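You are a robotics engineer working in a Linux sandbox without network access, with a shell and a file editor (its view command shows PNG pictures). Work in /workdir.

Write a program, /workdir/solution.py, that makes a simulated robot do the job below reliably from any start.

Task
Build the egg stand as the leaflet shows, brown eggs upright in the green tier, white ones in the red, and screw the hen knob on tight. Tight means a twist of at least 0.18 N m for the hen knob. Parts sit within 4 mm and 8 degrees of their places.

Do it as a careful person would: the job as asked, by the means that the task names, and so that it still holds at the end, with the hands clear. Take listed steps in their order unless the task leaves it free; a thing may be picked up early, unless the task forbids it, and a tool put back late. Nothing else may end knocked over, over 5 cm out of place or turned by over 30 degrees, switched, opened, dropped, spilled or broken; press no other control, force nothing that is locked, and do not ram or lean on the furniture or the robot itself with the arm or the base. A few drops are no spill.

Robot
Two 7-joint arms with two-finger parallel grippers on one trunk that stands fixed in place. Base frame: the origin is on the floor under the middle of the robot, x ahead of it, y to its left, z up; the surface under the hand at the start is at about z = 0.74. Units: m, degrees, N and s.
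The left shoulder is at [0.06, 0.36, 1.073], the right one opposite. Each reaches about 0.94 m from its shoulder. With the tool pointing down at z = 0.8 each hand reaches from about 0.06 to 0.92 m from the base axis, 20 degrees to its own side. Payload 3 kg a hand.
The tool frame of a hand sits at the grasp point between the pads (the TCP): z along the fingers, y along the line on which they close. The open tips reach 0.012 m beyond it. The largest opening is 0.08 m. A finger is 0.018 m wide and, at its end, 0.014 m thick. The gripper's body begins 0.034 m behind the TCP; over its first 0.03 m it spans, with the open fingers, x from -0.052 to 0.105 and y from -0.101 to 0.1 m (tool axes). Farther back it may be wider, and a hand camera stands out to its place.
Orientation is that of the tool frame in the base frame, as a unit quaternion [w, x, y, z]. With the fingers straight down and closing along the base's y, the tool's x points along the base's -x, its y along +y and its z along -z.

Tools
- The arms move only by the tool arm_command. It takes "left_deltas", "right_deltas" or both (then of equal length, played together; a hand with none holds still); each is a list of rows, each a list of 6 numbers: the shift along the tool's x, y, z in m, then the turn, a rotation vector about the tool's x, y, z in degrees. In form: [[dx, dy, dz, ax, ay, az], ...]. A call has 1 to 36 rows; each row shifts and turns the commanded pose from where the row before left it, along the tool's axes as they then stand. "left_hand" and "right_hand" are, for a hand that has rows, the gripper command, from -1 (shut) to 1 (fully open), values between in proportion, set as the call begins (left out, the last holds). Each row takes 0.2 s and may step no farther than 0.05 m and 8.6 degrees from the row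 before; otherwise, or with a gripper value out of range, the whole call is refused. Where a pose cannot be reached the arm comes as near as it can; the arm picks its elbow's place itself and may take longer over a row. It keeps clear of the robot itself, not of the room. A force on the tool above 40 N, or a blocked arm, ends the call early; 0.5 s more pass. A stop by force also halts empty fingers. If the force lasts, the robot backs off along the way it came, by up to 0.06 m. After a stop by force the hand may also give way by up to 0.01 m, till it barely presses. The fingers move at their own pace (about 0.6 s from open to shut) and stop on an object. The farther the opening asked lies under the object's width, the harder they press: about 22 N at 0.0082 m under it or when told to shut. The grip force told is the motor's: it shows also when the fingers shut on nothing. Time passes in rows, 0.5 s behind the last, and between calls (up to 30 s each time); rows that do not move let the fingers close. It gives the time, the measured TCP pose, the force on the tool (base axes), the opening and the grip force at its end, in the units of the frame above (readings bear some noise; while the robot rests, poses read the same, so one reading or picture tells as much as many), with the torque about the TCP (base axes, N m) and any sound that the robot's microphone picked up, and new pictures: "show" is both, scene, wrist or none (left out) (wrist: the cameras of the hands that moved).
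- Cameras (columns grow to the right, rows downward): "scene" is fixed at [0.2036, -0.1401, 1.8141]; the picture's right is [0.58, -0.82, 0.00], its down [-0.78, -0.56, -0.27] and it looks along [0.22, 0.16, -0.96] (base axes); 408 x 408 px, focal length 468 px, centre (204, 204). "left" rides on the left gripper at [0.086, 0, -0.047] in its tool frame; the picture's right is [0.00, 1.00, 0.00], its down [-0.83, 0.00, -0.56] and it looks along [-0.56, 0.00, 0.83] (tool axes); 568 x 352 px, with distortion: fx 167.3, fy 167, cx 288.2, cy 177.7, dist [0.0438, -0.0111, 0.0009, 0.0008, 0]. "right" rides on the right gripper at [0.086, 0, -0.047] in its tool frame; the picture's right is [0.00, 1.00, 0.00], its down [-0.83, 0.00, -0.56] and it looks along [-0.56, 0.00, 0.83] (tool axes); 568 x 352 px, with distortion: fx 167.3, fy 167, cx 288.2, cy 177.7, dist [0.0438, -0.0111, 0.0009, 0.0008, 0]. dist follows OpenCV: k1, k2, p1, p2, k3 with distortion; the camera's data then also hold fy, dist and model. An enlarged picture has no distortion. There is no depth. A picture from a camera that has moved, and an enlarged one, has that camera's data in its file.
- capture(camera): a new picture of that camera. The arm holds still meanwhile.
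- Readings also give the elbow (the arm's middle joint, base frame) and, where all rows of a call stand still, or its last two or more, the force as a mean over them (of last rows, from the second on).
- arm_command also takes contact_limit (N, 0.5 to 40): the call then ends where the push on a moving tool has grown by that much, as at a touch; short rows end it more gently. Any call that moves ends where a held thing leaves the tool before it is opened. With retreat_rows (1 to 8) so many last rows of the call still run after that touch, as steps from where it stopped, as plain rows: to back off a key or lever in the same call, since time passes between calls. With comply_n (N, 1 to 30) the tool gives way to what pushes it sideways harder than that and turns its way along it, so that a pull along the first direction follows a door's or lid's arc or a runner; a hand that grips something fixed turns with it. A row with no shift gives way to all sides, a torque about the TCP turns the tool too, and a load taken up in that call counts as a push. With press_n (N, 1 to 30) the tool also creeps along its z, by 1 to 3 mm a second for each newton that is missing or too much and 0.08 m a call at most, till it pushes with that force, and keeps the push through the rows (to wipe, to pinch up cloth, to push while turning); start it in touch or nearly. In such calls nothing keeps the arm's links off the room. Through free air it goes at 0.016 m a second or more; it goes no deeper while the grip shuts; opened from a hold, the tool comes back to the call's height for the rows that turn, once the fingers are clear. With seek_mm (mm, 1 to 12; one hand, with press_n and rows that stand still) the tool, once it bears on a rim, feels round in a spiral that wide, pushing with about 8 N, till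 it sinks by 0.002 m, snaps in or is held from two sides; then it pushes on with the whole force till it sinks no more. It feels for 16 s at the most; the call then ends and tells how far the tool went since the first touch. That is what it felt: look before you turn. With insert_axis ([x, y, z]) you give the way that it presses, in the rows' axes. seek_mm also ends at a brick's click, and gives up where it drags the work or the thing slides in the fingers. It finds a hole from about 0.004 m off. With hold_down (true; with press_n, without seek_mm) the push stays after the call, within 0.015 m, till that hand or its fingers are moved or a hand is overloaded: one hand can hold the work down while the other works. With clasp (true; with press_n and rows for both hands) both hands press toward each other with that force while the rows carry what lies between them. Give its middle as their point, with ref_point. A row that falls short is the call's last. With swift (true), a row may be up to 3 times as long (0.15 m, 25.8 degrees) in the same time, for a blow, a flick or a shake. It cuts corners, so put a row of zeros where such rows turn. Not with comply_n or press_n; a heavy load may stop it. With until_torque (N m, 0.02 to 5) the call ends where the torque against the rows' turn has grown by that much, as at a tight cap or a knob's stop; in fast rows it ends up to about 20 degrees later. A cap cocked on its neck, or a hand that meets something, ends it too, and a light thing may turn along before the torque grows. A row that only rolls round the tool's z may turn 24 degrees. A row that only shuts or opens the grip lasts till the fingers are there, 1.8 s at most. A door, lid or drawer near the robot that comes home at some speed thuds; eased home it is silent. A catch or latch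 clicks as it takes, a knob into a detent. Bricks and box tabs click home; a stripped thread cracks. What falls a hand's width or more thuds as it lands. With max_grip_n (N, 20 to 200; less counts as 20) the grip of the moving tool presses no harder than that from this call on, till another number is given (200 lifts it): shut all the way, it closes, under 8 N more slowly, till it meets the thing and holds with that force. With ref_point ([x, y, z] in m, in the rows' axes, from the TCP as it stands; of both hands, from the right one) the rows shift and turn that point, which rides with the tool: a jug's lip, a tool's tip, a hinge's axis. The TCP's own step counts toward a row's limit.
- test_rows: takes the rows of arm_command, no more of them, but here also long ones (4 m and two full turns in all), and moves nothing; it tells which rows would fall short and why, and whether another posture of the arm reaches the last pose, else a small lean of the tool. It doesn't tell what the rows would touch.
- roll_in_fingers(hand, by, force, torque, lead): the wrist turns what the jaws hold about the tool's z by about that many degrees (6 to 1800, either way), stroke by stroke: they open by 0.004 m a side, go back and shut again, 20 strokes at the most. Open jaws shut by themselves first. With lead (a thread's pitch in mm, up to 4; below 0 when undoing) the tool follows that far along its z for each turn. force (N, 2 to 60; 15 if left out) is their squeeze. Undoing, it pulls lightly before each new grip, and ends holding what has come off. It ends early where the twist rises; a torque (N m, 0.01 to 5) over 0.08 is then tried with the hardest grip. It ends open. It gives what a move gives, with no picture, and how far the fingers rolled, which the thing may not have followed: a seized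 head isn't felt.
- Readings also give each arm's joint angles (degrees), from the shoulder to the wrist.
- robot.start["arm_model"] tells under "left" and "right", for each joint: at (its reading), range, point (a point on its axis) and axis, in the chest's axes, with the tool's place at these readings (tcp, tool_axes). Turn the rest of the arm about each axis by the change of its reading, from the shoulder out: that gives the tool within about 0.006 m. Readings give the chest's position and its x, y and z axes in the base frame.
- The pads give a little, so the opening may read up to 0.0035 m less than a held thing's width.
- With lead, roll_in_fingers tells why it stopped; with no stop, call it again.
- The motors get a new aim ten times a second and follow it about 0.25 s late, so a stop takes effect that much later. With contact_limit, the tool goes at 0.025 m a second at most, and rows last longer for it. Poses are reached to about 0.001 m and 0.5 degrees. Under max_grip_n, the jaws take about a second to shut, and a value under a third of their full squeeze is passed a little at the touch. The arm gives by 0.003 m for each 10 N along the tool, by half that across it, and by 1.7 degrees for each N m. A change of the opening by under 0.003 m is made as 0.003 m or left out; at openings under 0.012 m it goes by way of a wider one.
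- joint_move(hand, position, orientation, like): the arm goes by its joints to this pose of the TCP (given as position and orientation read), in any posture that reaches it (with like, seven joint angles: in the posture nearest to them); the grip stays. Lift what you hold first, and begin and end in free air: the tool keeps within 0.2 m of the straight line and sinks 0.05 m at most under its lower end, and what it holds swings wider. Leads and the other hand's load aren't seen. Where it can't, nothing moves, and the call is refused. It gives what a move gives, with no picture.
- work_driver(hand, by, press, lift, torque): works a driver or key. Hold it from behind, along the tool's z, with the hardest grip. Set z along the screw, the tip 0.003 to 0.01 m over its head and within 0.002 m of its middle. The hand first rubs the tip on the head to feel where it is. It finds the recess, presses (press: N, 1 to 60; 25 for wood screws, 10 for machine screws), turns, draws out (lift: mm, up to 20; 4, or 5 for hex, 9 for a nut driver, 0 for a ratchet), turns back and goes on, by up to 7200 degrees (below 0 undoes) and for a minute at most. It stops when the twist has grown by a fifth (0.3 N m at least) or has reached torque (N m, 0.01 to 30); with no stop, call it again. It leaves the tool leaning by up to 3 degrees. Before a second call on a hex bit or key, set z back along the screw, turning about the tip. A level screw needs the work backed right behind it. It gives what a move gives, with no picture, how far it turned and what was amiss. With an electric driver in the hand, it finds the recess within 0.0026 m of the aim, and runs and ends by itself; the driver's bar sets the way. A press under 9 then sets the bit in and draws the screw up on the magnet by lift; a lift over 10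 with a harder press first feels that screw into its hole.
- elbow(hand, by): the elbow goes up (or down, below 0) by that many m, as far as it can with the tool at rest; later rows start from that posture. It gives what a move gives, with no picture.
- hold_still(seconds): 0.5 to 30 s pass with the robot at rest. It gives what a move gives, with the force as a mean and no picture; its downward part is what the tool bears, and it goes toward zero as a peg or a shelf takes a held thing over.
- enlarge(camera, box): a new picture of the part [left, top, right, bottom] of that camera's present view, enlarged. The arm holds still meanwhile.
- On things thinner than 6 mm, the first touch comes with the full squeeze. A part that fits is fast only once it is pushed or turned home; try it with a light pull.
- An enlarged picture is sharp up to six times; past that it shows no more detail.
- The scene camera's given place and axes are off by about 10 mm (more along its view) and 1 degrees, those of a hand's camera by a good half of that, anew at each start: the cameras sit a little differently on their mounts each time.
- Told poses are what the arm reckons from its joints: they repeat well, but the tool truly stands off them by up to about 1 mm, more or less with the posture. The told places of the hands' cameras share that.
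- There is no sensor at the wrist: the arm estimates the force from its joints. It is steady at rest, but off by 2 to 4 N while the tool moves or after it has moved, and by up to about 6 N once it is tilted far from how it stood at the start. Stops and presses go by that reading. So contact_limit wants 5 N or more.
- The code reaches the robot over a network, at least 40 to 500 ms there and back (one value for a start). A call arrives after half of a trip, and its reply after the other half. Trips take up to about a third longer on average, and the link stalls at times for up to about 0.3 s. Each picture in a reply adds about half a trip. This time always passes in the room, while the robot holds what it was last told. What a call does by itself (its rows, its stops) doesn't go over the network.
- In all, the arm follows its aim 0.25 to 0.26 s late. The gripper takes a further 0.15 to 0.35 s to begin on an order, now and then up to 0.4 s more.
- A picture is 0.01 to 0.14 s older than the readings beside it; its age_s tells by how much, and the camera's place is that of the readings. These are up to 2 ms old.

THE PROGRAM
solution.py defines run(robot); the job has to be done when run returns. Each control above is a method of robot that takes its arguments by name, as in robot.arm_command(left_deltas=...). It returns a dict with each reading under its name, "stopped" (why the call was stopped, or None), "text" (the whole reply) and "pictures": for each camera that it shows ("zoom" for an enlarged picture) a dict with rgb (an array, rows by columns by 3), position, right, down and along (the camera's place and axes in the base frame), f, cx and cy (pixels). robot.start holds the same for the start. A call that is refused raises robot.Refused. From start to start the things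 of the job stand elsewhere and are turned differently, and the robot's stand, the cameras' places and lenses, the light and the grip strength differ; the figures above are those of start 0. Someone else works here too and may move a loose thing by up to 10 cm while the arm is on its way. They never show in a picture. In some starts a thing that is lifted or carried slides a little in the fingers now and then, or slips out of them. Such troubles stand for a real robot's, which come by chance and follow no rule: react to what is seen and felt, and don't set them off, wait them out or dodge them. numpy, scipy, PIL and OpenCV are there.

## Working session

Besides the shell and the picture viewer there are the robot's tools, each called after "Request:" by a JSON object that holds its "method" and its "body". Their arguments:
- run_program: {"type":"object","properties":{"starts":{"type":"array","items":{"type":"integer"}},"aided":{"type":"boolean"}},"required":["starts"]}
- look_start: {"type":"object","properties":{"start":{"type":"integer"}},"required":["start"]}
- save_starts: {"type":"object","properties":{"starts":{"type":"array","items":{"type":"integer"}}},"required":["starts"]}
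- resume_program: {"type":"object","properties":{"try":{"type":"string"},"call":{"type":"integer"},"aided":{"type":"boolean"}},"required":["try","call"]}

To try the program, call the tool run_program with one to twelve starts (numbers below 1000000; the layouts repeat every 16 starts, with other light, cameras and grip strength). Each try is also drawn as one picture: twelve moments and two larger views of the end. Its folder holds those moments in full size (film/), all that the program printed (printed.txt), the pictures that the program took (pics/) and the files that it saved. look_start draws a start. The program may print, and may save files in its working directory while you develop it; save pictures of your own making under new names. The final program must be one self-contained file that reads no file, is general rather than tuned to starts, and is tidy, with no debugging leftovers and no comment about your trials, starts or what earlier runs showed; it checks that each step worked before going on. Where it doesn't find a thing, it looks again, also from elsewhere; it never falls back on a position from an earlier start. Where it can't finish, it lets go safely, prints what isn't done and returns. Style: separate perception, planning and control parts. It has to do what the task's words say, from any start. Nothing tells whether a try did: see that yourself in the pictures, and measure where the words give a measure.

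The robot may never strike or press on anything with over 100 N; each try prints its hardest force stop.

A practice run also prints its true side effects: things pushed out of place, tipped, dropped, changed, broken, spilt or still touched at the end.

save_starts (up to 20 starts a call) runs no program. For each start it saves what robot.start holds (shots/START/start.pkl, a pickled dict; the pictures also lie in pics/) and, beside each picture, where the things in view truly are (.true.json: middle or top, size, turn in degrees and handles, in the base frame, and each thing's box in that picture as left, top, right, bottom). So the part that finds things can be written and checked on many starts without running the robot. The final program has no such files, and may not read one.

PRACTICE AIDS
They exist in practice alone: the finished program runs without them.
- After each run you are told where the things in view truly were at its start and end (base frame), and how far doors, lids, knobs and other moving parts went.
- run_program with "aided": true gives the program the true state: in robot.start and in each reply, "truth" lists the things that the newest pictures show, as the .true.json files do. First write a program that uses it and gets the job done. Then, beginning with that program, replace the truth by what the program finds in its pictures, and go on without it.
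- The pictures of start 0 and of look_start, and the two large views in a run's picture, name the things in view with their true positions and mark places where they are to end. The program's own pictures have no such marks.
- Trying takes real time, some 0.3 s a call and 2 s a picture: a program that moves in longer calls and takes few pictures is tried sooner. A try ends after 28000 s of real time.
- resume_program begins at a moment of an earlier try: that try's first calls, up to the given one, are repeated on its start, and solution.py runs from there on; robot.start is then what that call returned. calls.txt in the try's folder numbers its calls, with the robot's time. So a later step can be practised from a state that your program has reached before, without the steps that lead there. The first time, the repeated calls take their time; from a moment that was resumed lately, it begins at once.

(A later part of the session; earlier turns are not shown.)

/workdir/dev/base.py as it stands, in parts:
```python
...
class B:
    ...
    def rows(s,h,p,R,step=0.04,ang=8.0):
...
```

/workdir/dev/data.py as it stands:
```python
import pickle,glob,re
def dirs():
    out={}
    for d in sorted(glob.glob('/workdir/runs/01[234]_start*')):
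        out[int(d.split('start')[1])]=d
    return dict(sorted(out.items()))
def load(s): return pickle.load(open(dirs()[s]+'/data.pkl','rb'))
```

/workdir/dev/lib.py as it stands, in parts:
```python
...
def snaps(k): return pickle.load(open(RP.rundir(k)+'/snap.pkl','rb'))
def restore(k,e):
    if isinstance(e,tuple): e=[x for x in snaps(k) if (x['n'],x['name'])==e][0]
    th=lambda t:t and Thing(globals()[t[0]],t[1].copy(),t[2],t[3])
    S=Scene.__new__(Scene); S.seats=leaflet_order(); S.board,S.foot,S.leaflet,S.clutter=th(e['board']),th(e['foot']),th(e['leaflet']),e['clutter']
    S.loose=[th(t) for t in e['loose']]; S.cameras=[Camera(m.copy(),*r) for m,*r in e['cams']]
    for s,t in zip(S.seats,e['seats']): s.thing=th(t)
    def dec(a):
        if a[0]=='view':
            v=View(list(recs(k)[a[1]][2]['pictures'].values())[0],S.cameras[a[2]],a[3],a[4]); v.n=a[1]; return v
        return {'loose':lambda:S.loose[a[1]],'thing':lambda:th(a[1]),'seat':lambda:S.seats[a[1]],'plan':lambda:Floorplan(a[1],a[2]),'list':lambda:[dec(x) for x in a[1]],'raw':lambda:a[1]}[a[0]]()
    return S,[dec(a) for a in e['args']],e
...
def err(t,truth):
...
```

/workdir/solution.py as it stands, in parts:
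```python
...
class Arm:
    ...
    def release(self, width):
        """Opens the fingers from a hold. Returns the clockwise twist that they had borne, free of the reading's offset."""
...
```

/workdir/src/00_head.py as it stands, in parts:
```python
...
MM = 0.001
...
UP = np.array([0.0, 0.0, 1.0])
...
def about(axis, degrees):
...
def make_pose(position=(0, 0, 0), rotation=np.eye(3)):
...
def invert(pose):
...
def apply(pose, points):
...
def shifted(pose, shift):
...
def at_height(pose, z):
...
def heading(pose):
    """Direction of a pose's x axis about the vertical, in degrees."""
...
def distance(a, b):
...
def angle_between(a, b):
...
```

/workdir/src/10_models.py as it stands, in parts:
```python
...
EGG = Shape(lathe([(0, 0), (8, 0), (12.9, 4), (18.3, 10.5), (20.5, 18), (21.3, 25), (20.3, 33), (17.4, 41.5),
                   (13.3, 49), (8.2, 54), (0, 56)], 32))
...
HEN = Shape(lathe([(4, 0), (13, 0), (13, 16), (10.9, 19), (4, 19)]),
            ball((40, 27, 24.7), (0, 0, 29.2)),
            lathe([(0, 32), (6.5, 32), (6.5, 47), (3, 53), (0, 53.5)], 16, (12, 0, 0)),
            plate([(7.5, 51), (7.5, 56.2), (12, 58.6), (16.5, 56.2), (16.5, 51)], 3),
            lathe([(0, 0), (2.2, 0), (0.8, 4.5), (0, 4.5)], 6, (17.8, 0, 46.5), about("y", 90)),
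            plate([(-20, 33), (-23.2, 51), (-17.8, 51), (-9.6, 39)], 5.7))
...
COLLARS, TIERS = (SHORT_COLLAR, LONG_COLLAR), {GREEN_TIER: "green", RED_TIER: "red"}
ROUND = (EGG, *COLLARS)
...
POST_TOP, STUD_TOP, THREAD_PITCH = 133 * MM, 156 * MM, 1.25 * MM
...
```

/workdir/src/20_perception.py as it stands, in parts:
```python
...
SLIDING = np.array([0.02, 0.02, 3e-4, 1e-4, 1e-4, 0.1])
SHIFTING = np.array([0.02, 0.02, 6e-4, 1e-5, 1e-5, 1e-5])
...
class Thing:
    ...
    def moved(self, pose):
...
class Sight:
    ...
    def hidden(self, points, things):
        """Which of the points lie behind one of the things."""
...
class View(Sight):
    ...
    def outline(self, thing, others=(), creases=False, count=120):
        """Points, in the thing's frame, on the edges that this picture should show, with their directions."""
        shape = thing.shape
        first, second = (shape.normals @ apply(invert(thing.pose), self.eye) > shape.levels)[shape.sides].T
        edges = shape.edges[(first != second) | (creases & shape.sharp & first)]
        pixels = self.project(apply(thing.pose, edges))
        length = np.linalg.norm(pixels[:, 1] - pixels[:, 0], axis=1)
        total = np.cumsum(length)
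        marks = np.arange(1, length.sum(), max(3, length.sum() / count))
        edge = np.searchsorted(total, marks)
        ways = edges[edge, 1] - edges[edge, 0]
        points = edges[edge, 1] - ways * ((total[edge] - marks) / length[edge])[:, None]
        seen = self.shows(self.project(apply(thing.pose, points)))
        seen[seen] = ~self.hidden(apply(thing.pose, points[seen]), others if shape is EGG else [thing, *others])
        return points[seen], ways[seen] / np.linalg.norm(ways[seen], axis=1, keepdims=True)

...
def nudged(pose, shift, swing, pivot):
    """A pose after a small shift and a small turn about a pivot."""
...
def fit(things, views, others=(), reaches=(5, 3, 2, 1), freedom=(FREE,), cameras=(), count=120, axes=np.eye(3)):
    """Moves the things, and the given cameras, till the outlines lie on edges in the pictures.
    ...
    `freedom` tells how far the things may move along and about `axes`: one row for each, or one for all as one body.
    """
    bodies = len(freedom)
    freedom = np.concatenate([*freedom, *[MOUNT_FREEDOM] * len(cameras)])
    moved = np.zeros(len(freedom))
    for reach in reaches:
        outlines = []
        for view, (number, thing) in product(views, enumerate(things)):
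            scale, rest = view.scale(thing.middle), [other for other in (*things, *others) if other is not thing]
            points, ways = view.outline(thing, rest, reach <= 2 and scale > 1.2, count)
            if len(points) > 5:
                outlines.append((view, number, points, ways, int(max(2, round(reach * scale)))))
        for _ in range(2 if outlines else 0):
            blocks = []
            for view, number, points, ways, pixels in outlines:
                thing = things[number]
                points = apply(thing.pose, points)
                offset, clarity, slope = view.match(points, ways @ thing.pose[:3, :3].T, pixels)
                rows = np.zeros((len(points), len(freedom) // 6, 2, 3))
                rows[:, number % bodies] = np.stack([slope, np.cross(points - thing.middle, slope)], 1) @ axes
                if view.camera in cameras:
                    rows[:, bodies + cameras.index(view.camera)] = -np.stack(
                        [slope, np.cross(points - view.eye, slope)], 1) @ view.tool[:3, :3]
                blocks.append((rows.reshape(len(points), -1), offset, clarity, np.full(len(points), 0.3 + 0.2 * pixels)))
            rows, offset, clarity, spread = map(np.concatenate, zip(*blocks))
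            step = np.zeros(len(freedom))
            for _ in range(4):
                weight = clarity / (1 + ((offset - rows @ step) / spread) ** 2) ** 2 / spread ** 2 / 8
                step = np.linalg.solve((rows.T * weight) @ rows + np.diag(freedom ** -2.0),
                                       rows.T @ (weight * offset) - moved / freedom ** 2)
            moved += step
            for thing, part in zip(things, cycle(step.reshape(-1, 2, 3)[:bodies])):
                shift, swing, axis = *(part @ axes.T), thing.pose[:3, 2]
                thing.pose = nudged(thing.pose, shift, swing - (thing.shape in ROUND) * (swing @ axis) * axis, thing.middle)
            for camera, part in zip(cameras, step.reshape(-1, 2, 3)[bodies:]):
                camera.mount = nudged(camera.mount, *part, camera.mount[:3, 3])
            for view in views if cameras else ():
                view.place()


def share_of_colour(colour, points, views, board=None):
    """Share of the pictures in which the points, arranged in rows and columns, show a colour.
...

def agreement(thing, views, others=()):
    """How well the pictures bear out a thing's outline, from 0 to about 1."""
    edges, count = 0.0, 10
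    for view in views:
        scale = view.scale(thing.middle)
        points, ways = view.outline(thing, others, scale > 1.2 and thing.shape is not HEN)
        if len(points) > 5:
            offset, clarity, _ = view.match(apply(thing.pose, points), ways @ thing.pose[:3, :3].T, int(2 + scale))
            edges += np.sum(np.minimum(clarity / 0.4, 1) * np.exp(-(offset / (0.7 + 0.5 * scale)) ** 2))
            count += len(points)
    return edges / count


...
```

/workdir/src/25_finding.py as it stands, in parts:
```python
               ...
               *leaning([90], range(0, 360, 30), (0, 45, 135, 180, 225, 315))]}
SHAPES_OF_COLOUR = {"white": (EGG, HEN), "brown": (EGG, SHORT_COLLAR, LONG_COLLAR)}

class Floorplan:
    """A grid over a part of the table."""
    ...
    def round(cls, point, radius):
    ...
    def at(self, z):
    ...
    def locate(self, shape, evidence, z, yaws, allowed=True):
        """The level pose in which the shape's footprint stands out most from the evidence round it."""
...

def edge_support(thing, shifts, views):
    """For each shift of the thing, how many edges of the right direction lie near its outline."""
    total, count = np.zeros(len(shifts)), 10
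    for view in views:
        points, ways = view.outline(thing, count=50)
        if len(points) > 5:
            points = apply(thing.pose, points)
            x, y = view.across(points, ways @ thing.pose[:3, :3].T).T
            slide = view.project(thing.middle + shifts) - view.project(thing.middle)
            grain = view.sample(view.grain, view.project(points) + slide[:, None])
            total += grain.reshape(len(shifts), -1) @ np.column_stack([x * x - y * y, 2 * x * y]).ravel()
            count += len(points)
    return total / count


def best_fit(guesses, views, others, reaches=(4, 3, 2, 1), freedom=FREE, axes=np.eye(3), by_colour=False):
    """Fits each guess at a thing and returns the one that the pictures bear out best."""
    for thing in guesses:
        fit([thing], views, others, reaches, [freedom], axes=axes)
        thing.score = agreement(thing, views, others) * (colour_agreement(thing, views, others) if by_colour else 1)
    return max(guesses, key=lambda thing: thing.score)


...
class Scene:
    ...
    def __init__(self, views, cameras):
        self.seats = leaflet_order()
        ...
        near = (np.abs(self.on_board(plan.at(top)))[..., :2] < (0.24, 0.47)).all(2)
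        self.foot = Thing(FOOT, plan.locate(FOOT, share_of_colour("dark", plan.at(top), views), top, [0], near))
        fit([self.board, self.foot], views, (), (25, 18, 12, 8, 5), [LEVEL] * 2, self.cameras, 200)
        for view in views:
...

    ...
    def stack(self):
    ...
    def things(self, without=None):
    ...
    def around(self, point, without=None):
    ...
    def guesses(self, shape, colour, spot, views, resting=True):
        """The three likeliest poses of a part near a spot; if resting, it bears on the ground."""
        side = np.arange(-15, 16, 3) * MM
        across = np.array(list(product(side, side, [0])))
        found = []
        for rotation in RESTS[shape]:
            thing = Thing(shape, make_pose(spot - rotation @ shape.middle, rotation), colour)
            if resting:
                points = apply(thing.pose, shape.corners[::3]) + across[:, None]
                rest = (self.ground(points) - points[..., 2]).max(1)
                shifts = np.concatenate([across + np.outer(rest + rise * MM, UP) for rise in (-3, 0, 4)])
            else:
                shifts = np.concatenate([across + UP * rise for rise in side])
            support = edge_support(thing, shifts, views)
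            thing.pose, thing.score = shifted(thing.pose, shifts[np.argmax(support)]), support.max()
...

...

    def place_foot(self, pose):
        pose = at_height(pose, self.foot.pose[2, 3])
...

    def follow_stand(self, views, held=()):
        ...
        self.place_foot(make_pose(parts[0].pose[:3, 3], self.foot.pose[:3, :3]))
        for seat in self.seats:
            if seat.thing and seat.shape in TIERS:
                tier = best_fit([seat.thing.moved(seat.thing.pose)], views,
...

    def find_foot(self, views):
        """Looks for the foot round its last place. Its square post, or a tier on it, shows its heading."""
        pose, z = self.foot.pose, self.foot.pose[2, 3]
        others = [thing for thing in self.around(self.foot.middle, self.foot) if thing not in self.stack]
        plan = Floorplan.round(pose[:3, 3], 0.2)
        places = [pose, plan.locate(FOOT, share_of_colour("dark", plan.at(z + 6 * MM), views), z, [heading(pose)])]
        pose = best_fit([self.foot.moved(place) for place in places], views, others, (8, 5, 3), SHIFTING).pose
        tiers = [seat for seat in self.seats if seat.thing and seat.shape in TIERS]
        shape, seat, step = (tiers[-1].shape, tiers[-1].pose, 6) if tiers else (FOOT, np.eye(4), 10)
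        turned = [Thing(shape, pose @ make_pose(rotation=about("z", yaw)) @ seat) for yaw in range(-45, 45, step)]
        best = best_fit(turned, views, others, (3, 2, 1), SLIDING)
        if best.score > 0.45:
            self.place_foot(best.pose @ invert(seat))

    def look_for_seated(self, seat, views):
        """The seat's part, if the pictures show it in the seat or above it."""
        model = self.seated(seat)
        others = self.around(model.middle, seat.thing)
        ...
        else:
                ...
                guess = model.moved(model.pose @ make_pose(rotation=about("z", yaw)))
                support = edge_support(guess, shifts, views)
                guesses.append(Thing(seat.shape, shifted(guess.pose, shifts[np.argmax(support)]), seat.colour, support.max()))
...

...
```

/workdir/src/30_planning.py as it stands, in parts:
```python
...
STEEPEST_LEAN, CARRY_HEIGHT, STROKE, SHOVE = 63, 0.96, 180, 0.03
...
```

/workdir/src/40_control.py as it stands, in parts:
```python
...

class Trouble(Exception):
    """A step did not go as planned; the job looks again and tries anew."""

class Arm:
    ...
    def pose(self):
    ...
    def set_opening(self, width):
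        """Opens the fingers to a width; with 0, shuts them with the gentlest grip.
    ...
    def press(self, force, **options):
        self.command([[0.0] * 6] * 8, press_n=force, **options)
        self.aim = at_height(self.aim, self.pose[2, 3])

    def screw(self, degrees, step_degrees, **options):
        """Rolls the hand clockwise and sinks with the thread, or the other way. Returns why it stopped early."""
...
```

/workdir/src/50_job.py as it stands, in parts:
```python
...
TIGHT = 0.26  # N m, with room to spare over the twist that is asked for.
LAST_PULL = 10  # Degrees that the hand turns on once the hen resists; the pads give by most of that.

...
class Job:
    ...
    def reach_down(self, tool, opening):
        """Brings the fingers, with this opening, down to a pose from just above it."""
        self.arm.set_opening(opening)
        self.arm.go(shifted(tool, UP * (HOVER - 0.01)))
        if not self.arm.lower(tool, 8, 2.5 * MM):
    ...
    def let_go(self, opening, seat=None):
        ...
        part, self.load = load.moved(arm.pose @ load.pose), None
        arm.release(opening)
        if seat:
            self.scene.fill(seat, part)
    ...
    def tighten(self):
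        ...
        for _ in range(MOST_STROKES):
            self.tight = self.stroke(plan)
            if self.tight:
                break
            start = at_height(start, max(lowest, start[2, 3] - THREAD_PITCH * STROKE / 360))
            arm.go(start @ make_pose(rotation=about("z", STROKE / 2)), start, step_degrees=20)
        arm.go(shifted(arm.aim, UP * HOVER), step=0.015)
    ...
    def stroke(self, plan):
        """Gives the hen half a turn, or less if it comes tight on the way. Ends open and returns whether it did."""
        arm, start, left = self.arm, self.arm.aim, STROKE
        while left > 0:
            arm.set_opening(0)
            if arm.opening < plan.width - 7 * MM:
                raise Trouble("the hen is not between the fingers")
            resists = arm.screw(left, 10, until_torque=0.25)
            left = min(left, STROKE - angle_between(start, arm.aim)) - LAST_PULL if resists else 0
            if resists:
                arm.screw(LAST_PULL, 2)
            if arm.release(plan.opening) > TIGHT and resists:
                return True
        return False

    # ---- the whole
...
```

```bash
cd /workdir; cat > dev/ed.py <<'EOF'
def sub(f,a,b):
    f='/workdir/src/'+[x for x in __import__('os').listdir('/workdir/src') if x.startswith(f)][0]
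    s=open(f).read(); assert s.count(a)==1,(f,a,s.count(a)); open(f,'w').write(s.replace(a,b))
EOF
python - <<'EOF'
import sys; sys.path.insert(0,'dev')
from ed import sub
sub('40','''        self.aim = at_height(self.aim, self.pose[2, 3])
''','''        self.aim = at_height(self.aim, self.pose[2, 3] - GIVE * force)
''')
sub('40','''class Trouble(Exception):''','''GIVE = 0.25 * MM  # How far hand and stand yield to each newton.


class Trouble(Exception):''')
sub('50','''        arm.release(opening)
''','''        arm.set_opening(opening)
''')
sub('50','''            self.tight = self.stroke(plan)
            if self.tight:
                break
            start = at_height(start, max(lowest, start[2, 3] - THREAD_PITCH * STROKE / 360))
''','''            self.tight, pull = self.stroke(plan)
            if self.tight:
                break
            start = at_height(shifted(start, GIVE * pull), max(lowest, start[2, 3] - THREAD_PITCH * STROKE / 360))
''')
sub('50','''        """Gives the hen half a turn, or less if it comes tight on the way. Ends open and returns whether it did."""
        arm, start, left = self.arm, self.arm.aim, STROKE
        while left > 0:
            arm.set_opening(0)
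            if arm.opening < plan.width - 7 * MM:
                raise Trouble("the hen is not between the fingers")
            resists = arm.screw(left, 10, until_torque=0.25)
            left = min(left, STROKE - angle_between(start, arm.aim)) - LAST_PULL if resists else 0
            if resists:
                arm.screw(LAST_PULL, 2)
            if arm.release(plan.opening) > TIGHT and resists:
                return True
        return False
''','''        """Gives the hen half a turn, or less if it comes tight on the way, and ends open.

        Returns whether it came tight, and how it pulled at the hand: that is towards the stud's true axis.
        """
        arm, start, left, tight, pulls = self.arm, self.arm.aim, STROKE, False, []
        while left > 0 and not tight:
            taken_up, _ = arm.set_opening(0)
            if arm.opening < plan.width - 7 * MM:
                raise Trouble("the hen is not between the fingers")
            resists = arm.screw(left, 6, until_torque=0.25)
            left = min(left, STROKE - angle_between(start, arm.aim)) - LAST_PULL if resists else 0
            if resists:
                arm.screw(LAST_PULL, 2)
            let_off, twist = arm.set_opening(plan.opening)
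            tight = bool(resists) and -twist[2] > TIGHT
            pulls += [taken_up, -let_off]
        return tight, np.mean(pulls, 0)
''')
sub('50','LAST_PULL = 10  # Degrees that the hand turns on once the hen resists; the pads give by most of that.','LAST_PULL = 6  # Degrees that the hand turns on once the hen resists.')
sub('20','''        for _ in range(2 if outlines else 0):
            blocks = []
''','''        for _ in range(2 if outlines else 0):
            blocks, pivots = [], [thing.middle for thing in things[:bodies]]
''')
sub('20','''                rows[:, number % bodies] = np.stack([slope, np.cross(points - thing.middle, slope)], 1) @ axes
''','''                rows[:, number % bodies] = np.stack([slope, np.cross(points - pivots[number % bodies], slope)], 1) @ axes
''')
sub('20','''            for thing, part in zip(things, cycle(step.reshape(-1, 2, 3)[:bodies])):
                shift, swing, axis = *(part @ axes.T), thing.pose[:3, 2]
                thing.pose = nudged(thing.pose, shift, swing - (thing.shape in ROUND) * (swing @ axis) * axis, thing.middle)
''','''            for thing, part, pivot in zip(things, cycle(step.reshape(-1, 2, 3)[:bodies]), cycle(pivots)):
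                shift, swing, axis = *(part @ axes.T), thing.pose[:3, 2]
                if thing.shape in ROUND and bodies == len(things):
                    swing -= (swing @ axis) * axis
                thing.pose = nudged(thing.pose, shift, swing, pivot)
''')
EOF
sed -i 's/^_wrap(Arm, "release".*$/_wrap(Job, "stroke", None, lambda s, r, p: log("stroke", r[0], r[1]))\n_wrap(Arm, "set_opening", None, lambda s, r, w: w == TURNING_OPENING and log(f"released twist {-r[1][2]:.2f}"))/' dev/debug.py
cat dev/snap.py; python - <<'EOF'
import sys; sys.path.insert(0,'dev')
from lib import *
for k in ('018_start33','018_start50','020_start52','020_start55','020_start56','020_start61'):
    try: print(k,[(e['n'],e['name'][:6]) for e in snaps(k) if e['name'] in('find_foot',)], sum(e['name']=='follow_stand' for e in snaps(k)), snaps(k)[0].keys())
    except Exception as e: print(k,e)
EOF
```

```text
"""Replays a run with its own program and saves the scene and the arguments at each perception step."""
import sys, pickle, copy, os
sys.path.insert(0,'/workdir/dev')
from replay import *
import numpy as np
def snap(k):
    out=[]
    def patch(G):
        shapes={id(v):n for n,v in G.items() if isinstance(v,G['Shape'])}
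        def th(t): return t and (shapes[id(t.shape)],t.pose.copy(),t.colour,t.score)
        init=G['View'].__init__
        def vinit(self,picture,camera,tool,opening):
            self.n=G['_S']['n']; init(self,picture,camera,tool,opening)
        G['View'].__init__=vinit
        def enc(S,a):
            if isinstance(a,G['View']): return ('view',a.n,S.cameras.index(a.camera),a.tool.copy(),a.opening)
            if isinstance(a,G['Thing']): return ('loose',S.loose.index(a)) if a in S.loose else ('thing',th(a))
            if isinstance(a,G['Seat']): return ('seat',S.seats.index(a))
            if isinstance(a,G['Floorplan']): return ('plan',(a.x[0,0],a.y[0,0]),(a.x[-1,-1]+1e-4,a.y[-1,-1]+1e-4))
            if isinstance(a,(list,tuple)): return ('list',[enc(S,x) for x in a])
            return ('raw',a)
        depth=[0]
        def hook(cls,name):
            f=getattr(cls,name)
            def g(self,*a,**kw):
                S=self if cls is G['Scene'] else self.scene
                if not depth[0]:
                    out.append(dict(n=G['_S']['n'],name=name,args=[enc(S,x) for x in a],kw=kw,truth=G['_S']['truth'],
                      board=th(S.board),foot=th(S.foot),leaflet=th(S.leaflet),clutter=S.clutter,loose=[th(t) for t in S.loose],seats=[th(s.thing) for s in S.seats],
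                      cams=[(c.mount.copy(),c.doubt,c.board_warmth,c.table_warmth) for c in S.cameras]))
                depth[0]+=1
                try: return f(self,*a,**kw)
                finally: depth[0]-=1
            setattr(cls,name,g)
        for n in ('update','confirm','find_in_hand','find_foot','doubts','review','follow_stand'):
            if hasattr(G['Scene'],n): hook(G['Scene'],n)
        hook(G['Planner'],'decide')
    G=replay(k,patch=patch)
    pickle.dump(out,open(rundir(k)+'/snap.pkl','wb'))
    return G
if __name__=='__main__':
    for k in sys.argv[1:]: snap(k)
018_start33 [(35, 'find_f'), (35, 'find_f')] 41 dict_keys(['n', 'name', 'args', 'kw', 'truth', 'board', 'foot', 'leaflet', 'clutter', 'loose', 'seats', 'cams'])
018_start50 [(34, 'find_f'), (34, 'find_f')] 31 dict_keys(['n', 'name', 'args', 'kw', 'truth', 'board', 'foot', 'leaflet', 'clutter', 'loose', 'seats', 'cams'])
020_start52 [(34, 'find_f'), (34, 'find_f')] 17 dict_keys(['n', 'name', 'args', 'kw', 'truth', 'board', 'foot', 'leaflet', 'clutter', 'loose', 'seats', 'cams'])
020_start55 [(34, 'find_f'), (34, 'find_f'), (591, 'find_f')] 35 dict_keys(['n', 'name', 'args', 'kw', 'truth', 'board', 'foot', 'leaflet', 'clutter', 'loose', 'seats', 'cams'])
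020_start56 [(34, 'find_f'), (34, 'find_f'), (545, 'find_f'), (549, 'find_f'), (553, 'find_f')] 33 dict_keys(['n', 'name', 'args', 'kw', 'truth', 'board', 'foot', 'leaflet', 'clutter', 'loose', 'seats', 'cams'])
020_start61 [(34, 'find_f'), (34, 'find_f'), (672, 'find_f'), (676, 'find_f'), (680, 'find_f'), (684, 'find_f')] 35 dict_keys(['n', 'name', 'args', 'kw', 'truth', 'board', 'foot', 'leaflet', 'clutter', 'loose', 'seats', 'cams'])
```

```bash
cd /workdir; python - <<'EOF'
import sys; sys.path.insert(0,'dev')
from ed import sub
sub('20','''def agreement(thing, views, others=()):
    """How well the pictures bear out a thing's outline, from 0 to about 1."""
    edges, count = 0.0, 10
    for view in views:
        scale = view.scale(thing.middle)
        points, ways = view.outline(thing, others, scale > 1.2 and thing.shape is not HEN)
''','''def agreement(things, views, others=()):
    """How well the pictures bear out the things' outlines, from 0 to about 1."""
    edges, count = 0.0, 10
    for view, thing in product(views, things):
        scale = view.scale(thing.middle)
        points, ways = view.outline(thing, [*things, *others], scale > 1.2 and thing.shape is not HEN)
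''')
sub('20','''        seen[seen] = ~self.hidden(apply(thing.pose, points[seen]), others if shape is EGG else [thing, *others])
''','''        covers = [other for other in others if other is not thing] + [thing] * (shape is not EGG)
        seen[seen] = ~self.hidden(apply(thing.pose, points[seen]), covers)
''')
sub('20','''            scale, rest = view.scale(thing.middle), [other for other in (*things, *others) if other is not thing]
            points, ways = view.outline(thing, rest, reach <= 2 and scale > 1.2, count)
''','''            scale = view.scale(thing.middle)
            points, ways = view.outline(thing, [*things, *others], reach <= 2 and scale > 1.2, count)
''')
sub('25','''def edge_support(thing, shifts, views):
    """For each shift of the thing, how many edges of the right direction lie near its outline."""
    total, count = np.zeros(len(shifts)), 10
    for view in views:
        points, ways = view.outline(thing, count=50)
''','''def edge_support(things, shifts, views):
    """For each shift of the things, how many edges of the right direction lie near their outlines."""
    total, count = np.zeros(len(shifts)), 10
    for view, thing in product(views, things):
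        points, ways = view.outline(thing, things, count=50)
''')
sub('25','agreement(thing, views, others) * (','agreement([thing], views, others) * (')
sub('25','support = edge_support(thing, shifts, views)','support = edge_support([thing], shifts, views)')
sub('25','support = edge_support(guess, shifts, views)','support = edge_support([guess], shifts, views)')
EOF
grep -n "agreement(" src/*.py
cat > dev/t20.py <<'EOF'
import sys; sys.path.insert(0,'/workdir/dev')
from lib import *
for k in sys.argv[1:]:
    out=[]
    for e in snaps(k):
        if e['name']!='follow_stand': continue
        S,a,e=restore(k,e); views=a[0]; held=a[1] if len(a)>1 else []
        stand=[S.foot,*S.stack]; others=[t for t in (*S.around(S.foot.middle),*held) if t not in stand]
        parts=[t.moved(t.pose) for t in stand]
        fit(parts,views,others,(4,3,2,1),[SHIFTING])
        mx=max(agreement([p],views,[*parts,*others]) for p in parts); mean=agreement(parts,views,others)
        d,x=err(parts[0],e['truth']); dy=x and (heading(parts[0].pose)-x['yaw']+45)%90-45
        out.append(f"{e['n']}/{len(parts)}/{len(views)}:{mx:.2f},{mean:.2f}"+(f"(BAD{dy:.0f})" if x and abs(dy)>5 else ""))
    print(k,' '.join(out))
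EOF
export OMP_NUM_THREADS=1; (python dev/t20.py 018_start50 020_start52 020_start55 > dev/o1.txt 2>&1 &  python dev/t20.py 020_start56 020_start61 018_start33 > dev/o2.txt 2>&1; wait); cat dev/o1.txt dev/o2.txt
```

```text
src/20_perception.py:293:def agreement(things, views, others=()):
src/20_perception.py:306:def colour_agreement(thing, views, others=()):
src/25_finding.py:78:        thing.score = agreement([thing], views, others) * (colour_agreement(thing, views, others) if by_colour else 1)
src/25_finding.py:361:        self.foot.score = max(agreement(part, views, [other for other in (*parts, *others) if other is not part])
018_start50 97/1/1:0.81,0.81 107/2/2:0.79,0.80 121/2/1:0.66,0.70 127/2/1:0.66,0.72 137/3/2:0.82,0.61 155/3/1:0.72,0.77 165/4/2:0.73,0.66 180/4/1:0.73,0.62 192/5/2:0.81,0.77 207/5/1:0.78,0.83 217/6/2:0.84,0.78 232/6/1:0.81,0.81 242/7/2:0.87,0.86 256/7/1:0.83,0.85 266/8/2:0.90,0.88 279/8/1:0.78,0.85 289/9/2:0.80,0.81 304/9/1:0.76,0.79 316/10/2:0.78,0.65 329/10/1:0.79,0.76 339/11/2:0.78,0.70 353/11/1:0.79,0.83 363/12/2:0.81,0.81 377/12/1:0.82,0.84 387/13/2:0.80,0.76 402/13/1:0.81,0.84 412/14/2:0.85,0.83 426/14/1:0.81,0.84 439/15/2:0.82,0.82 441/15/1:0.82,0.85 512/15/2:0.54,0.36
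020_start52 153/1/2:0.81,0.81 166/1/1:0.82,0.82 176/2/2:0.80,0.82 191/2/1:0.69,0.76 201/3/2:0.83,0.82 216/3/1:0.73,0.74 228/4/2:0.69,0.59 241/4/1:0.62,0.62 253/5/2:0.77,0.72 287/5/1:0.75,0.80 297/6/2:0.75,0.58 316/6/1:0.77,0.70 330/7/2:0.75,0.56 342/7/2:0.83,0.78 351/7/2:0.81,0.77 363/7/2:0.84,0.81 395/7/2:0.82,0.81
020_start55 100/1/1:0.81,0.81 110/2/2:0.74,0.74 123/2/1:0.68,0.72 133/3/2:0.80,0.79 147/3/1:0.57,0.53 159/4/2:0.76,0.52 173/4/1:0.70,0.68 185/5/2:0.77,0.75 200/5/1:0.80,0.79 212/6/2:0.71,0.67 225/6/1:0.70,0.71 237/7/2:0.84,0.81 270/7/1:0.79,0.84 280/8/2:0.81,0.79 294/8/1:0.76,0.77 304/9/2:0.71,0.71 322/9/1:0.75,0.72 336/10/2:0.83,0.70 351/10/1:0.79,0.80 361/11/2:0.82,0.68 375/11/1:0.81,0.73 389/12/2:0.73,0.62 404/12/1:0.84,0.72 416/13/2:0.69,0.69 432/13/1:0.82,0.79 442/14/2:0.82,0.75 505/14/1:0.83,0.72 518/15/2:0.75,0.67 520/15/1:0.85,0.75 591/15/2:0.33,0.30(BAD27) 599/15/2:0.71,0.56 645/13/1:0.63,0.60 657/14/2:0.78,0.64 720/14/1:0.66,0.64 734/15/2:0.74,0.65
020_start56 102/1/1:0.81,0.81 112/2/2:0.78,0.78 127/2/1:0.69,0.73 137/3/2:0.69,0.70 152/3/1:0.76,0.75 164/4/2:0.71,0.57 184/4/1:0.66,0.58 196/5/2:0.63,0.62 210/5/1:0.72,0.73 220/6/2:0.80,0.71 236/6/1:0.74,0.76 248/7/2:0.69,0.58 263/7/1:0.81,0.83 273/8/2:0.83,0.77 286/8/1:0.73,0.76 296/9/2:0.82,0.81 310/9/1:0.77,0.81 320/10/2:0.79,0.68 335/10/1:0.73,0.73 345/11/2:0.77,0.73 358/11/1:0.81,0.77 368/12/2:0.82,0.80 381/12/1:0.81,0.79 395/13/2:0.73,0.63 410/13/1:0.82,0.83 422/14/2:0.80,0.79 458/14/1:0.80,0.79 473/15/2:0.79,0.71 477/15/1:0.85,0.84 545/15/2:0.45,0.38(BAD44) 549/15/2:0.39,0.31(BAD44) 553/15/2:0.39,0.37(BAD44) 557/15/2:0.46,0.37(BAD44)
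020_start61 153/1/1:0.81,0.81 163/2/2:0.83,0.79 176/2/1:0.71,0.75 186/3/2:0.84,0.83 200/3/1:0.75,0.77 212/4/2:0.77,0.57 232/4/2:0.70,0.62 254/4/1:0.69,0.54 266/5/2:0.78,0.70 300/5/1:0.81,0.78 310/6/2:0.86,0.76 323/6/1:0.83,0.73 335/7/2:0.80,0.76 349/7/1:0.80,0.81 359/8/2:0.79,0.75 372/8/1:0.71,0.74 382/9/2:0.83,0.79 399/9/1:0.77,0.78 411/10/2:0.82,0.73 446/10/1:0.75,0.73 458/11/2:0.78,0.76 472/11/1:0.81,0.82 482/12/2:0.75,0.70 495/12/1:0.82,0.78 507/13/2:0.74,0.71 522/13/1:0.83,0.83 532/14/2:0.82,0.83 552/14/2:0.78,0.79 598/14/1:0.83,0.82 611/15/2:0.75,0.70 613/15/1:0.84,0.84 672/15/2:0.42,0.37(BAD17) 676/15/2:0.42,0.33(BAD17) 680/15/2:0.44,0.36(BAD17) 684/15/2:0.44,0.38(BAD17)
018_start33 131/1/1:0.81,0.81 141/2/2:0.87,0.88 155/2/1:0.72,0.73 165/3/2:0.80,0.80 178/3/1:0.68,0.73 188/4/2:0.84,0.74 203/4/1:0.75,0.73 213/5/2:0.83,0.83 289/5/2:0.87,0.87 341/5/2:0.86,0.86 386/5/2:0.84,0.85 484/5/1:0.85,0.84 494/6/2:0.85,0.69 508/6/1:0.72,0.74 518/7/2:0.77,0.68 533/7/1:0.78,0.82 543/8/2:0.85,0.85 556/8/1:0.74,0.81 566/9/2:0.83,0.85 580/9/1:0.76,0.78 592/10/2:0.81,0.70 1416/10/1:0.76,0.82 1428/11/2:0.78,0.74 1444/11/1:0.80,0.80 1454/12/2:0.82,0.75 1467/12/1:0.80,0.76 1481/13/2:0.83,0.81 1502/13/1:0.86,0.87 1512/14/2:0.87,0.85 1576/14/1:0.81,0.82 1591/15/2:0.88,0.84 1593/15/1:0.86,0.86 1626/15/2:0.88,0.80 1629/15/1:0.88,0.84 1685/15/2:0.86,0.77 1689/15/1:0.86,0.84 1747/15/2:0.77,0.61 1750/15/1:0.86,0.75 1779/15/2:0.80,0.70 1782/15/1:0.85,0.86 1798/15/2:0.87,0.81
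```

```bash
cd /workdir; python - <<'EOF'
import sys,re; sys.path.insert(0,'dev')
from ed import sub
s=open('src/25_finding.py').read()
a=s.index('    def place_foot(self, pose):'); b=s.index('        for seat in self.seats:\n            if seat.thing and seat.shape in TIERS:')
s=s[:a]+'''    def stand_at(self, pose):
        """The foot and the parts on it as they would be with the foot in a pose."""
        return [thing.moved(pose @ invert(self.foot.pose) @ thing.pose) for thing in (self.foot, *self.stack)]

    def place_foot(self, pose):
        for thing, moved in zip((self.foot, *self.stack), self.stand_at(at_height(pose, self.foot.pose[2, 3]))):
            thing.pose = moved.pose

    def fit_stand(self, pose, views, freedom, held=()):
        """Fits the whole stand as one body, from a pose of its foot. Returns the foot, with the score of the whole."""
        others = [thing for thing in (*self.around(pose[:3, 3]), *held) if thing not in (self.foot, *self.stack)]
        parts = self.stand_at(pose)
        fit(parts, views, others, (4, 3, 2, 1), [freedom])
        return replace(parts[0], score=agreement(parts, views, others))

    def follow_stand(self, views, held=()):
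        """Refines the stand's place and the twist of its tiers. Returns whether the pictures bear the stand out."""
        foot = self.fit_stand(self.foot.pose, views, SHIFTING, held)
        if foot.score < 0.44 or distance(foot.pose, self.foot.pose) > 4 * MM:
            return False
        self.place_foot(make_pose(foot.pose[:3, 3], self.foot.pose[:3, :3]))
'''+s[b:]
a=s.index('    def find_foot(self, views):'); b=s.index('    def look_for_seated(')
s=s[:a]+'''    def find_foot(self, views):
        """Looks for the stand round its last place. Its square post, or the tiers on it, show its heading."""
        last = self.foot.pose
        plan, places, found = Floorplan.round(last[:3, 3], 0.2), [last[:3, 3]], []
        for part in (self.foot, *(thing for thing in self.stack if thing.shape in TIERS)):
            evidence = share_of_colour(part.colour, plan.at(part.pose[2, 3] + 5 * MM), views)
            places.append(plan.locate(part.shape, evidence, last[2, 3], range(0, 90, 10))[:3, 3])
        for yaw in range(-45, 45, 9):
            poses = [make_pose(place, about("z", heading(last) + yaw)) for place in places]
            support = np.array([edge_support(self.stand_at(pose), ACROSS, views) for pose in poses])
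            place, shift = np.unravel_index(np.argmax(support), support.shape)
            found.append(self.fit_stand(shifted(poses[place], ACROSS[shift]), views, SLIDING))
        best = max(found, key=lambda foot: foot.score)
        if best.score > 0.44:
            self.place_foot(best.pose)

'''+s[b:]
open('src/25_finding.py','w').write(s)
sub('25','''share_of_colour("dark", plan.at(top), views), top, [0], near))''','''share_of_colour("dark", plan.at(top), views), top, [0], near), "dark")''')
sub('25','''        side = np.arange(-15, 16, 3) * MM
        across = np.array(list(product(side, side, [0])))
        found = []
''','''        found = []
''')
sub('25','''apply(thing.pose, shape.corners[::3]) + across[:, None]''','''apply(thing.pose, shape.corners[::3]) + ACROSS[:, None]''')
sub('25','''[across + np.outer(rest''','''[ACROSS + np.outer(rest''')
sub('25','''[across + UP * rise for rise in side]''','''[ACROSS + UP * rise for rise in STEPS]''')
sub('25','''SHAPES_OF_COLOUR = {''','''STEPS = np.arange(-15, 16, 3) * MM
ACROSS = np.array(list(product(STEPS, STEPS, [0])))
SHAPES_OF_COLOUR = {''')
EOF
sed -i "s/S.loose=\[th(t) for t in e\['loose'\]\];/S.foot.colour='dark'; S.loose=[th(t) for t in e['loose']];/" dev/lib.py
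cat > dev/t21.py <<'EOF'
import sys; sys.path.insert(0,'/workdir/dev')
from lib import *
rng=np.random.default_rng(0)
def rep(S,e):
    d,x=err(S.foot,e['truth']); return f"{d.round(1)} dyaw {(heading(S.foot.pose)-x['yaw']+45)%90-45:.1f}"
for k in sys.argv[1:]:
    for i,e in enumerate(snaps(k)):
        if not (e['name']=='find_foot' or e['name']=='follow_stand' and len(e['args'][0][1])==2 and i%4==0): continue
        S,a,e=restore(k,e); views=a[0]
        if e['name']=='follow_stand':
            ang=rng.uniform(0,360); r=rng.uniform(0.01,0.1); p=S.foot.pose
            S.place_foot(make_pose(p[:3,3]+about('z',ang)[:,0]*r,about('z',heading(p)+rng.uniform(-40,40))))
        b=rep(S,e); t=time.process_time(); S.find_foot(views); t=time.process_time()-t
        print(k,e['n'],len(S.stack),b,'->',rep(S,e),f'{t:.0f}s',f'{S.fit_stand(S.foot.pose,views,SHIFTING).score:.2f}',S.follow_stand(views),flush=True)
EOF
export OMP_NUM_THREADS=1; (python dev/t21.py 018_start50 020_start55 020_start52 > dev/o1.txt 2>&1 &  python dev/t21.py 020_start56 020_start61 > dev/o2.txt 2>&1; wait); cat dev/o1.txt dev/o2.txt
```

```text
018_start50 34 0 [ 0.5 -0.3 -0.4] dyaw 1.7 -> [ 0.4 -0.1 -0.4] dyaw -0.5 1s 0.82 True
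018_start50 34 0 [ 0.2 -0.1  0.1] dyaw -0.3 -> [ 0.2 -0.1  0.1] dyaw -0.7 1s 0.83 True
018_start50 192 4 [-22.2 -25.6   0.1] dyaw -35.9 -> [ 0.3 -0.4  0.1] dyaw 0.5 1s 0.81 True
018_start50 289 8 [83.1  7.8  0.1] dyaw 33.9 -> [ 0.7 -0.5  0.1] dyaw 0.8 3s 0.81 True
018_start50 387 12 [-59.2 -47.2   0.1] dyaw 4.3 -> [ 0.6 -0.4  0.1] dyaw 1.3 4s 0.82 True
020_start55 34 0 [ 0.3 -0.2  0.5] dyaw -1.2 -> [ 0.4 -0.3  0.5] dyaw 2.8 1s 0.80 True
020_start55 34 0 [ 0.7 -0.   1. ] dyaw -0.1 -> [ 0.6 -0.1  1. ] dyaw -0.9 1s 0.85 True
020_start55 185 4 [ 77.1 -32.1   1. ] dyaw -40.3 -> [0.9 0.2 1. ] dyaw -1.0 1s 0.77 True
020_start55 304 8 [  9.3 -10.5   1. ] dyaw 17.8 -> [ 0.8 -0.   1. ] dyaw -0.8 3s 0.71 True
020_start55 336 9 [39.5 78.7  1. ] dyaw 2.8 -> [0.2 0.1 1. ] dyaw -0.7 3s 0.70 True
020_start55 442 13 [-13.9  45.2   1. ] dyaw -38.3 -> [ 0.2 -0.1  1. ] dyaw -0.4 4s 0.76 True
020_start55 591 14 [51.8 52.3  1. ] dyaw 39.2 -> [-0.6 -0.6  1. ] dyaw -1.3 5s 0.56 True
020_start55 591 14 [1.8 2.8 1. ] dyaw 27.5 -> [-0.6 -0.6  1. ] dyaw -1.3 5s 0.56 True
020_start55 734 14 [-33.  -28.3   1. ] dyaw 39.1 -> [ 0.  -1.1  1. ] dyaw -1.2 5s 0.68 True
020_start52 34 0 [0.5 0.  1. ] dyaw 24.6 -> [ 0.3 -0.1  1. ] dyaw 0.6 1s 0.84 True
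020_start52 34 0 [ 0.5 -0.4  1.5] dyaw 1.3 -> [ 0.5 -0.3  1.5] dyaw 1.3 1s 0.86 True
020_start52 176 1 [71.9 -9.9  1.5] dyaw 14.4 -> [0.9 0.1 1.5] dyaw -0.6 0s 0.84 True
020_start52 297 5 [-15.8 -40.7   1.5] dyaw -26.8 -> [1.1 0.4 1.5] dyaw 1.3 1s 0.73 True
020_start52 330 6 [ -9.2 -56.5   1.5] dyaw -12.8 -> [1.  0.2 1.5] dyaw 3.6 2s 0.80 True
020_start56 34 0 [-0.1  1.5  2. ] dyaw 1.6 -> [-0.1  1.1  2. ] dyaw 0.3 1s 0.79 True
020_start56 34 0 [-0.3  0.4  2.2] dyaw 0.3 -> [-0.2  0.5  2.2] dyaw 0.0 1s 0.80 True
020_start56 220 5 [-22.7 -23.5   2.2] dyaw -34.7 -> [-1.   2.5  2.2] dyaw 2.6 1s 0.78 True
020_start56 320 9 [81.6 10.5  2.2] dyaw 35.0 -> [-1.   1.9  2.2] dyaw 2.0 3s 0.68 True
020_start56 422 13 [-60.3 -45.2   2.2] dyaw 5.5 -> [-1.   1.2  2.2] dyaw 2.0 4s 0.78 True
020_start56 473 14 [ 75.8 -32.    2.2] dyaw -37.8 -> [-1.3  1.7  2.2] dyaw 1.9 5s 0.71 True
020_start56 545 14 [-2.  15.3  2.2] dyaw 44.0 -> [-0.3  3.4  2.2] dyaw 0.7 5s 0.51 True
020_start56 549 14 [-2.  15.3  2.2] dyaw 44.0 -> [0.  2.9 2.2] dyaw 0.8 5s 0.55 True
020_start56 553 14 [-2.  15.3  2.2] dyaw 44.0 -> [-0.2  3.   2.2] dyaw 1.2 5s 0.54 True
020_start61 34 0 [-0.1 -0.   0.6] dyaw 1.9 -> [-0.3 -0.1  0.6] dyaw 1.9 1s 0.81 True
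020_start61 34 0 [-0.2 -0.1  0.7] dyaw -0.4 -> [-0.2 -0.1  0.7] dyaw -0.4 1s 0.82 True
020_start61 212 3 [  7.8 -10.    0.7] dyaw 19.4 -> [-0.1 -0.5  0.7] dyaw 0.3 1s 0.58 True
020_start61 335 6 [40.1 78.6  0.7] dyaw 4.3 -> [ 0.3 -0.2  0.7] dyaw 1.5 2s 0.84 True
020_start61 458 10 [-14.6  45.8   0.7] dyaw -36.7 -> [ 0.1 -0.2  0.7] dyaw 1.1 3s 0.76 True
020_start61 611 14 [49.7 49.8  0.7] dyaw 12.8 -> [0.1 0.3 0.7] dyaw 0.6 4s 0.71 True
020_start61 672 14 [-2.   7.6  0.7] dyaw 17.0 -> [-0.2  0.7  0.7] dyaw 0.6 5s 0.76 True
020_start61 676 14 [-2.   7.6  0.7] dyaw 17.0 -> [-0.1  0.6  0.7] dyaw 0.6 5s 0.73 True
020_start61 680 14 [-2.   7.6  0.7] dyaw 17.0 -> [-0.1  0.5  0.7] dyaw 0.6 5s 0.75 True
020_start61 684 14 [-2.   7.6  0.7] dyaw 17.0 -> [-0.   0.4  0.7] dyaw 0.7 5s 0.73 True
```

```bash
cd /workdir; grep -E "TROUBLE|REFUSED|decide|anew|ADVANCE|confirm" runs/020_start52/log.txt | cut -c1-200 | head -60; python - <<'EOF'
import sys; sys.path.insert(0,'dev')
from lib import *
k='020_start52'
print([(e['n'],e['name'][:3]) for e in snaps(k) if e['n']>325])
EOF
```

```text
[34 61] === ADVANCE lower short collar
[73 181] decide(6s) shove r c1.9 w0/0 L0>0 hen:w [443.2 -23.7 763.8] t89 -> [442.2  -6.  763.4]
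[78 203] anew(0s) None | hen:w [443 -23 764] t89.0 s0.78 ERR[ 0.5 -0.4  1.8] tt89
[78 203] === ADVANCE lower short collar
[78 203] decide(6s) aside l c1.3 w42/58 L1>0 egg:w [434.7 -77.1 781.7] t1 -> [ 361.7 -192.2  750.2]
[83 219] anew(2s) aside l c1.3 w42/58 L1>0 egg:w [435.4 -78.  782.2] t1 -> [ 361.7 -192.2  750.2] | egg:w [435 -78 782] t0.8 s0.85 ERR[0.4 0.  1.2] tt0
[86 224] confirm True egg:w [436 -78 782] t0.8 s0.85 ERR[ 1.3 -0.1  1.3] tt0
[97 243] === ADVANCE lower short collar
[97 243] decide(4s) shove l c1.1 w0/0 L0>0 hen:w [443.4 -24.  763.8] t90 -> [460.3   3.9 763.8]
[107 259] anew(0s) shove l c1.1 w0/0 L0>0 hen:w [442.9 -23.4 763.8] t89 -> [459.8   4.6 763.4] | hen:w [443 -23 764] t89.2 s0.80 ERR[ 0.9 -0.4  1.8] tt89
[110 262] confirm True hen:w [443 -24 764] t89.4 s0.80 ERR[ 1.3 -0.8  1.8] tt89
[115 274] === ADVANCE lower short collar
[115 274] decide(2s) aside r c5.2 w40/49 L1>6 hen:w [435.6   5.2 763.8] t89 -> [366.5 262.  763.6]
[121 286] anew(1s) aside l c6.5 w40/49 L6>0 hen:w [435.6  -1.1 763.9] t89 -> [515.7 495.3 763.6] | hen:w [436  -1 764] t89.5 s0.79 ERR[ 0.6 -0.1  1.9] tt89
[125 298] confirm True hen:w [436  -1 764] t89.5 s0.79 ERR[1.1 0.1 1.9] tt89
[137 327] === ADVANCE lower short collar
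[137 327] decide(1s) to_seat r c2.6 w29/45 L11>16 short_collar:b [301.7 297.4 756. ] t27 -> [482.5 144.6 862.7]
[143 340] anew(1s) to_seat r c2.6 w29/45 L27>0 short_collar:b [301.2 297.3 755.6] t27 -> [482.5 144.6 862.7] | short_collar:b [301 297 756] t26.8 s0.76 ERR[ 0.2 -0.7  1.6] tt27
[144 340]   REFUSED joint_move it found no way there; nothing moved
[145 344] !!! TROUBLE the right hand was stopped: out of reach
[146 345] !!! TROUBLE the right hand was stopped: out of reach
[153 355] === ADVANCE lower short collar
[153 355] decide(1s) to_seat r c2.6 w29/45 L27>0 short_collar:b [301.2 297.3 755.6] t27 -> [482.5 144.5 862.7]
[157 361] anew(1s) to_seat r c2.6 w29/45 L19>8 short_collar:b [301.5 297.4 755.8] t27 -> [482.5 144.5 862.7] | short_collar:b [302 297 756] t27.0 s0.81 ERR[ 0.5 -0.6  1.8] tt27
[159 364] confirm True short_collar:b [301 298 756] t27.0 s0.81 ERR[ 0.4 -0.5  1.8] tt27
[176 396] === ADVANCE green tier
[176 396] decide(0s) to_seat l c1.5 w28/44 L0>0 green_tier:g [540.7 400.1 762.2] t0 -> [482.9 145.1 856.7]
[182 405] anew(0s) to_seat l c1.5 w28/44 L0>0 green_tier:g [540.6 400.2 762.2] t0 -> [482.9 145.1 856.7] | green_tier:g [541 400 762] t0.0 s0.86 ERR[0.6 0.2 1.2] tt0 dyaw-0.1
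[184 409] confirm True green_tier:g [541 400 762] t0.0 s0.86 ERR[0.9 0.3 1.2] tt0 dyaw-0.1
[201 438] === ADVANCE brown egg
[201 438] decide(0s) to_seat r c0.5 w42/58 L0>0 egg:b [343.5  46.7 778.2] t0 -> [532.3 104.1 782.7]
[206 447] anew(0s) to_seat r c0.5 w42/58 L0>0 egg:b [343.4  46.8 778.2] t0 -> [532.3 104.1 782.7] | egg:b [343  47 778] t0.0 s0.89 ERR[ 0.4 -0.2  1.2] tt0
[209 452] confirm True egg:b [343  47 778] t0.0 s0.89 ERR[ 0.4 -0.3  1.2] tt0
[228 484] === ADVANCE brown egg
[228 484] decide(1s) to_seat r c1.4 w42/58 L3>0 egg:b [366.4 -39.5 784. ] t3 -> [434.2 186.4 782.7]
[232 490] anew(1s) to_seat r c1.5 w42/58 L8>8 egg:b [365.4 -40.1 782.6] t1 -> [434.2 186.4 782.7] | egg:b [365 -40 783] t0.7 s0.88 ERR[ 0.4 -0.1  1.6] tt0
[234 493] confirm True egg:b [366 -40 783] t0.7 s0.88 ERR[ 0.6 -0.4  1.6] tt0
[253 522] === ADVANCE brown egg
[253 522] decide(3s) aside l c4.6 w56/72 L16>15 egg:b [692.4 -59.  762.6] t85 -> [586.8 293.2 771.4]
[258 536] anew(3s) aside l c5.0 w56/72 L15>15 egg:b [692.7 -58.6 762.6] t87 -> [586.8 293.2 771.4] | egg:b [693 -59 763] t86.9 s0.79 ERR[0.7 0.4 2.6] tt86
[261 545] confirm True egg:b [693 -58 763] t86.9 s0.79 ERR[0.8 0.8 2.6] tt86
[272 566] === ADVANCE brown egg
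[272 566] decide(0s) to_seat l c4.4 w42/58 L56>34 egg:b [586.7 322.3 770.2] t90 -> [523.8 193.6 782.7]
[278 577] anew(0s) to_seat l c4.2 w42/58 L52>34 egg:b [589.1 319.2 771.6] t86 -> [523.8 193.6 782.7] | egg:b [589 319 772] t86.3 s0.81 ERR[1.1 0.2 2.6] tt86
[280 581] confirm True egg:b [589 321 772] t86.3 s0.81 ERR[1.3 2.2 2.6] tt86
[303 618] === ADVANCE brown egg
[303 618] decide(0s) to_seat l c1.0 w42/58 L1>0 egg:b [ 435.1 -153.   782.3] t1 -> [440.9  97.1 782.7]
[307 624] anew(0s) to_seat l c1.0 w42/58 L1>0 egg:b [ 435.6 -152.1  783. ] t1 -> [440.9  97.1 782.7] | egg:b [ 436 -152  783] t1.4 s0.89 ERR[0.6 0.9 2. ] tt0
[309 626] confirm True egg:b [ 436 -153  783] t1.4 s0.89 ERR[1.2 0.3 2. ] tt0
[330 657] === ADVANCE long collar
[330 657] decide(9s) aside l c4.2 w29/45 L0>0 long_collar:b [665.1  -3.6 755.7] t90 -> [586.9 403.4 764.7]
[334 673] anew(9s) aside l c4.2 w29/45 L0>0 long_collar:b [665.2  -3.6 755.7] t90 -> [586.9 403.4 764.7] | long_collar:b [665  -4 756] t89.8 s0.83 ERR[1.2 0.4 1.7] tt90
[337 685] confirm False long_collar:b [665  -4 756] t89.8 s0.83 ERR[ -8.8 -44.6   0.7] tt90
[337 685] !!! TROUBLE the part is not where it was
[342 694] === ADVANCE long collar
[342 694] decide(9s) aside l c4.2 w29/45 L0>0 long_collar:b [665.2  -3.6 755.7] t90 -> [586.9 403.4 764.7]
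[346 710] === ADVANCE long collar
[346 710] decide(25s) None
[346 710] !!! TROUBLE no long collar is found that a hand can take
[351 748] === ADVANCE long collar
[(330, 'fol'), (330, 'dou'), (330, 'dec'), (334, 'upd'), (337, 'con'), (342, 'fol'), (342, 'dou'), (342, 'dec'), (346, 'upd'), (346, 'dec'), (351, 'fol'), (351, 'dou'), (355, 'rev'), (359, 'upd'), (359, 'dec'), (363, 'fol'), (363, 'dou'), (367, 'rev'), (371, 'upd'), (379, 'upd'), (385, 'upd'), (389, 'upd'), (389, 'dec'), (395, 'fol'), (395, 'dou'), (399, 'rev')]
```

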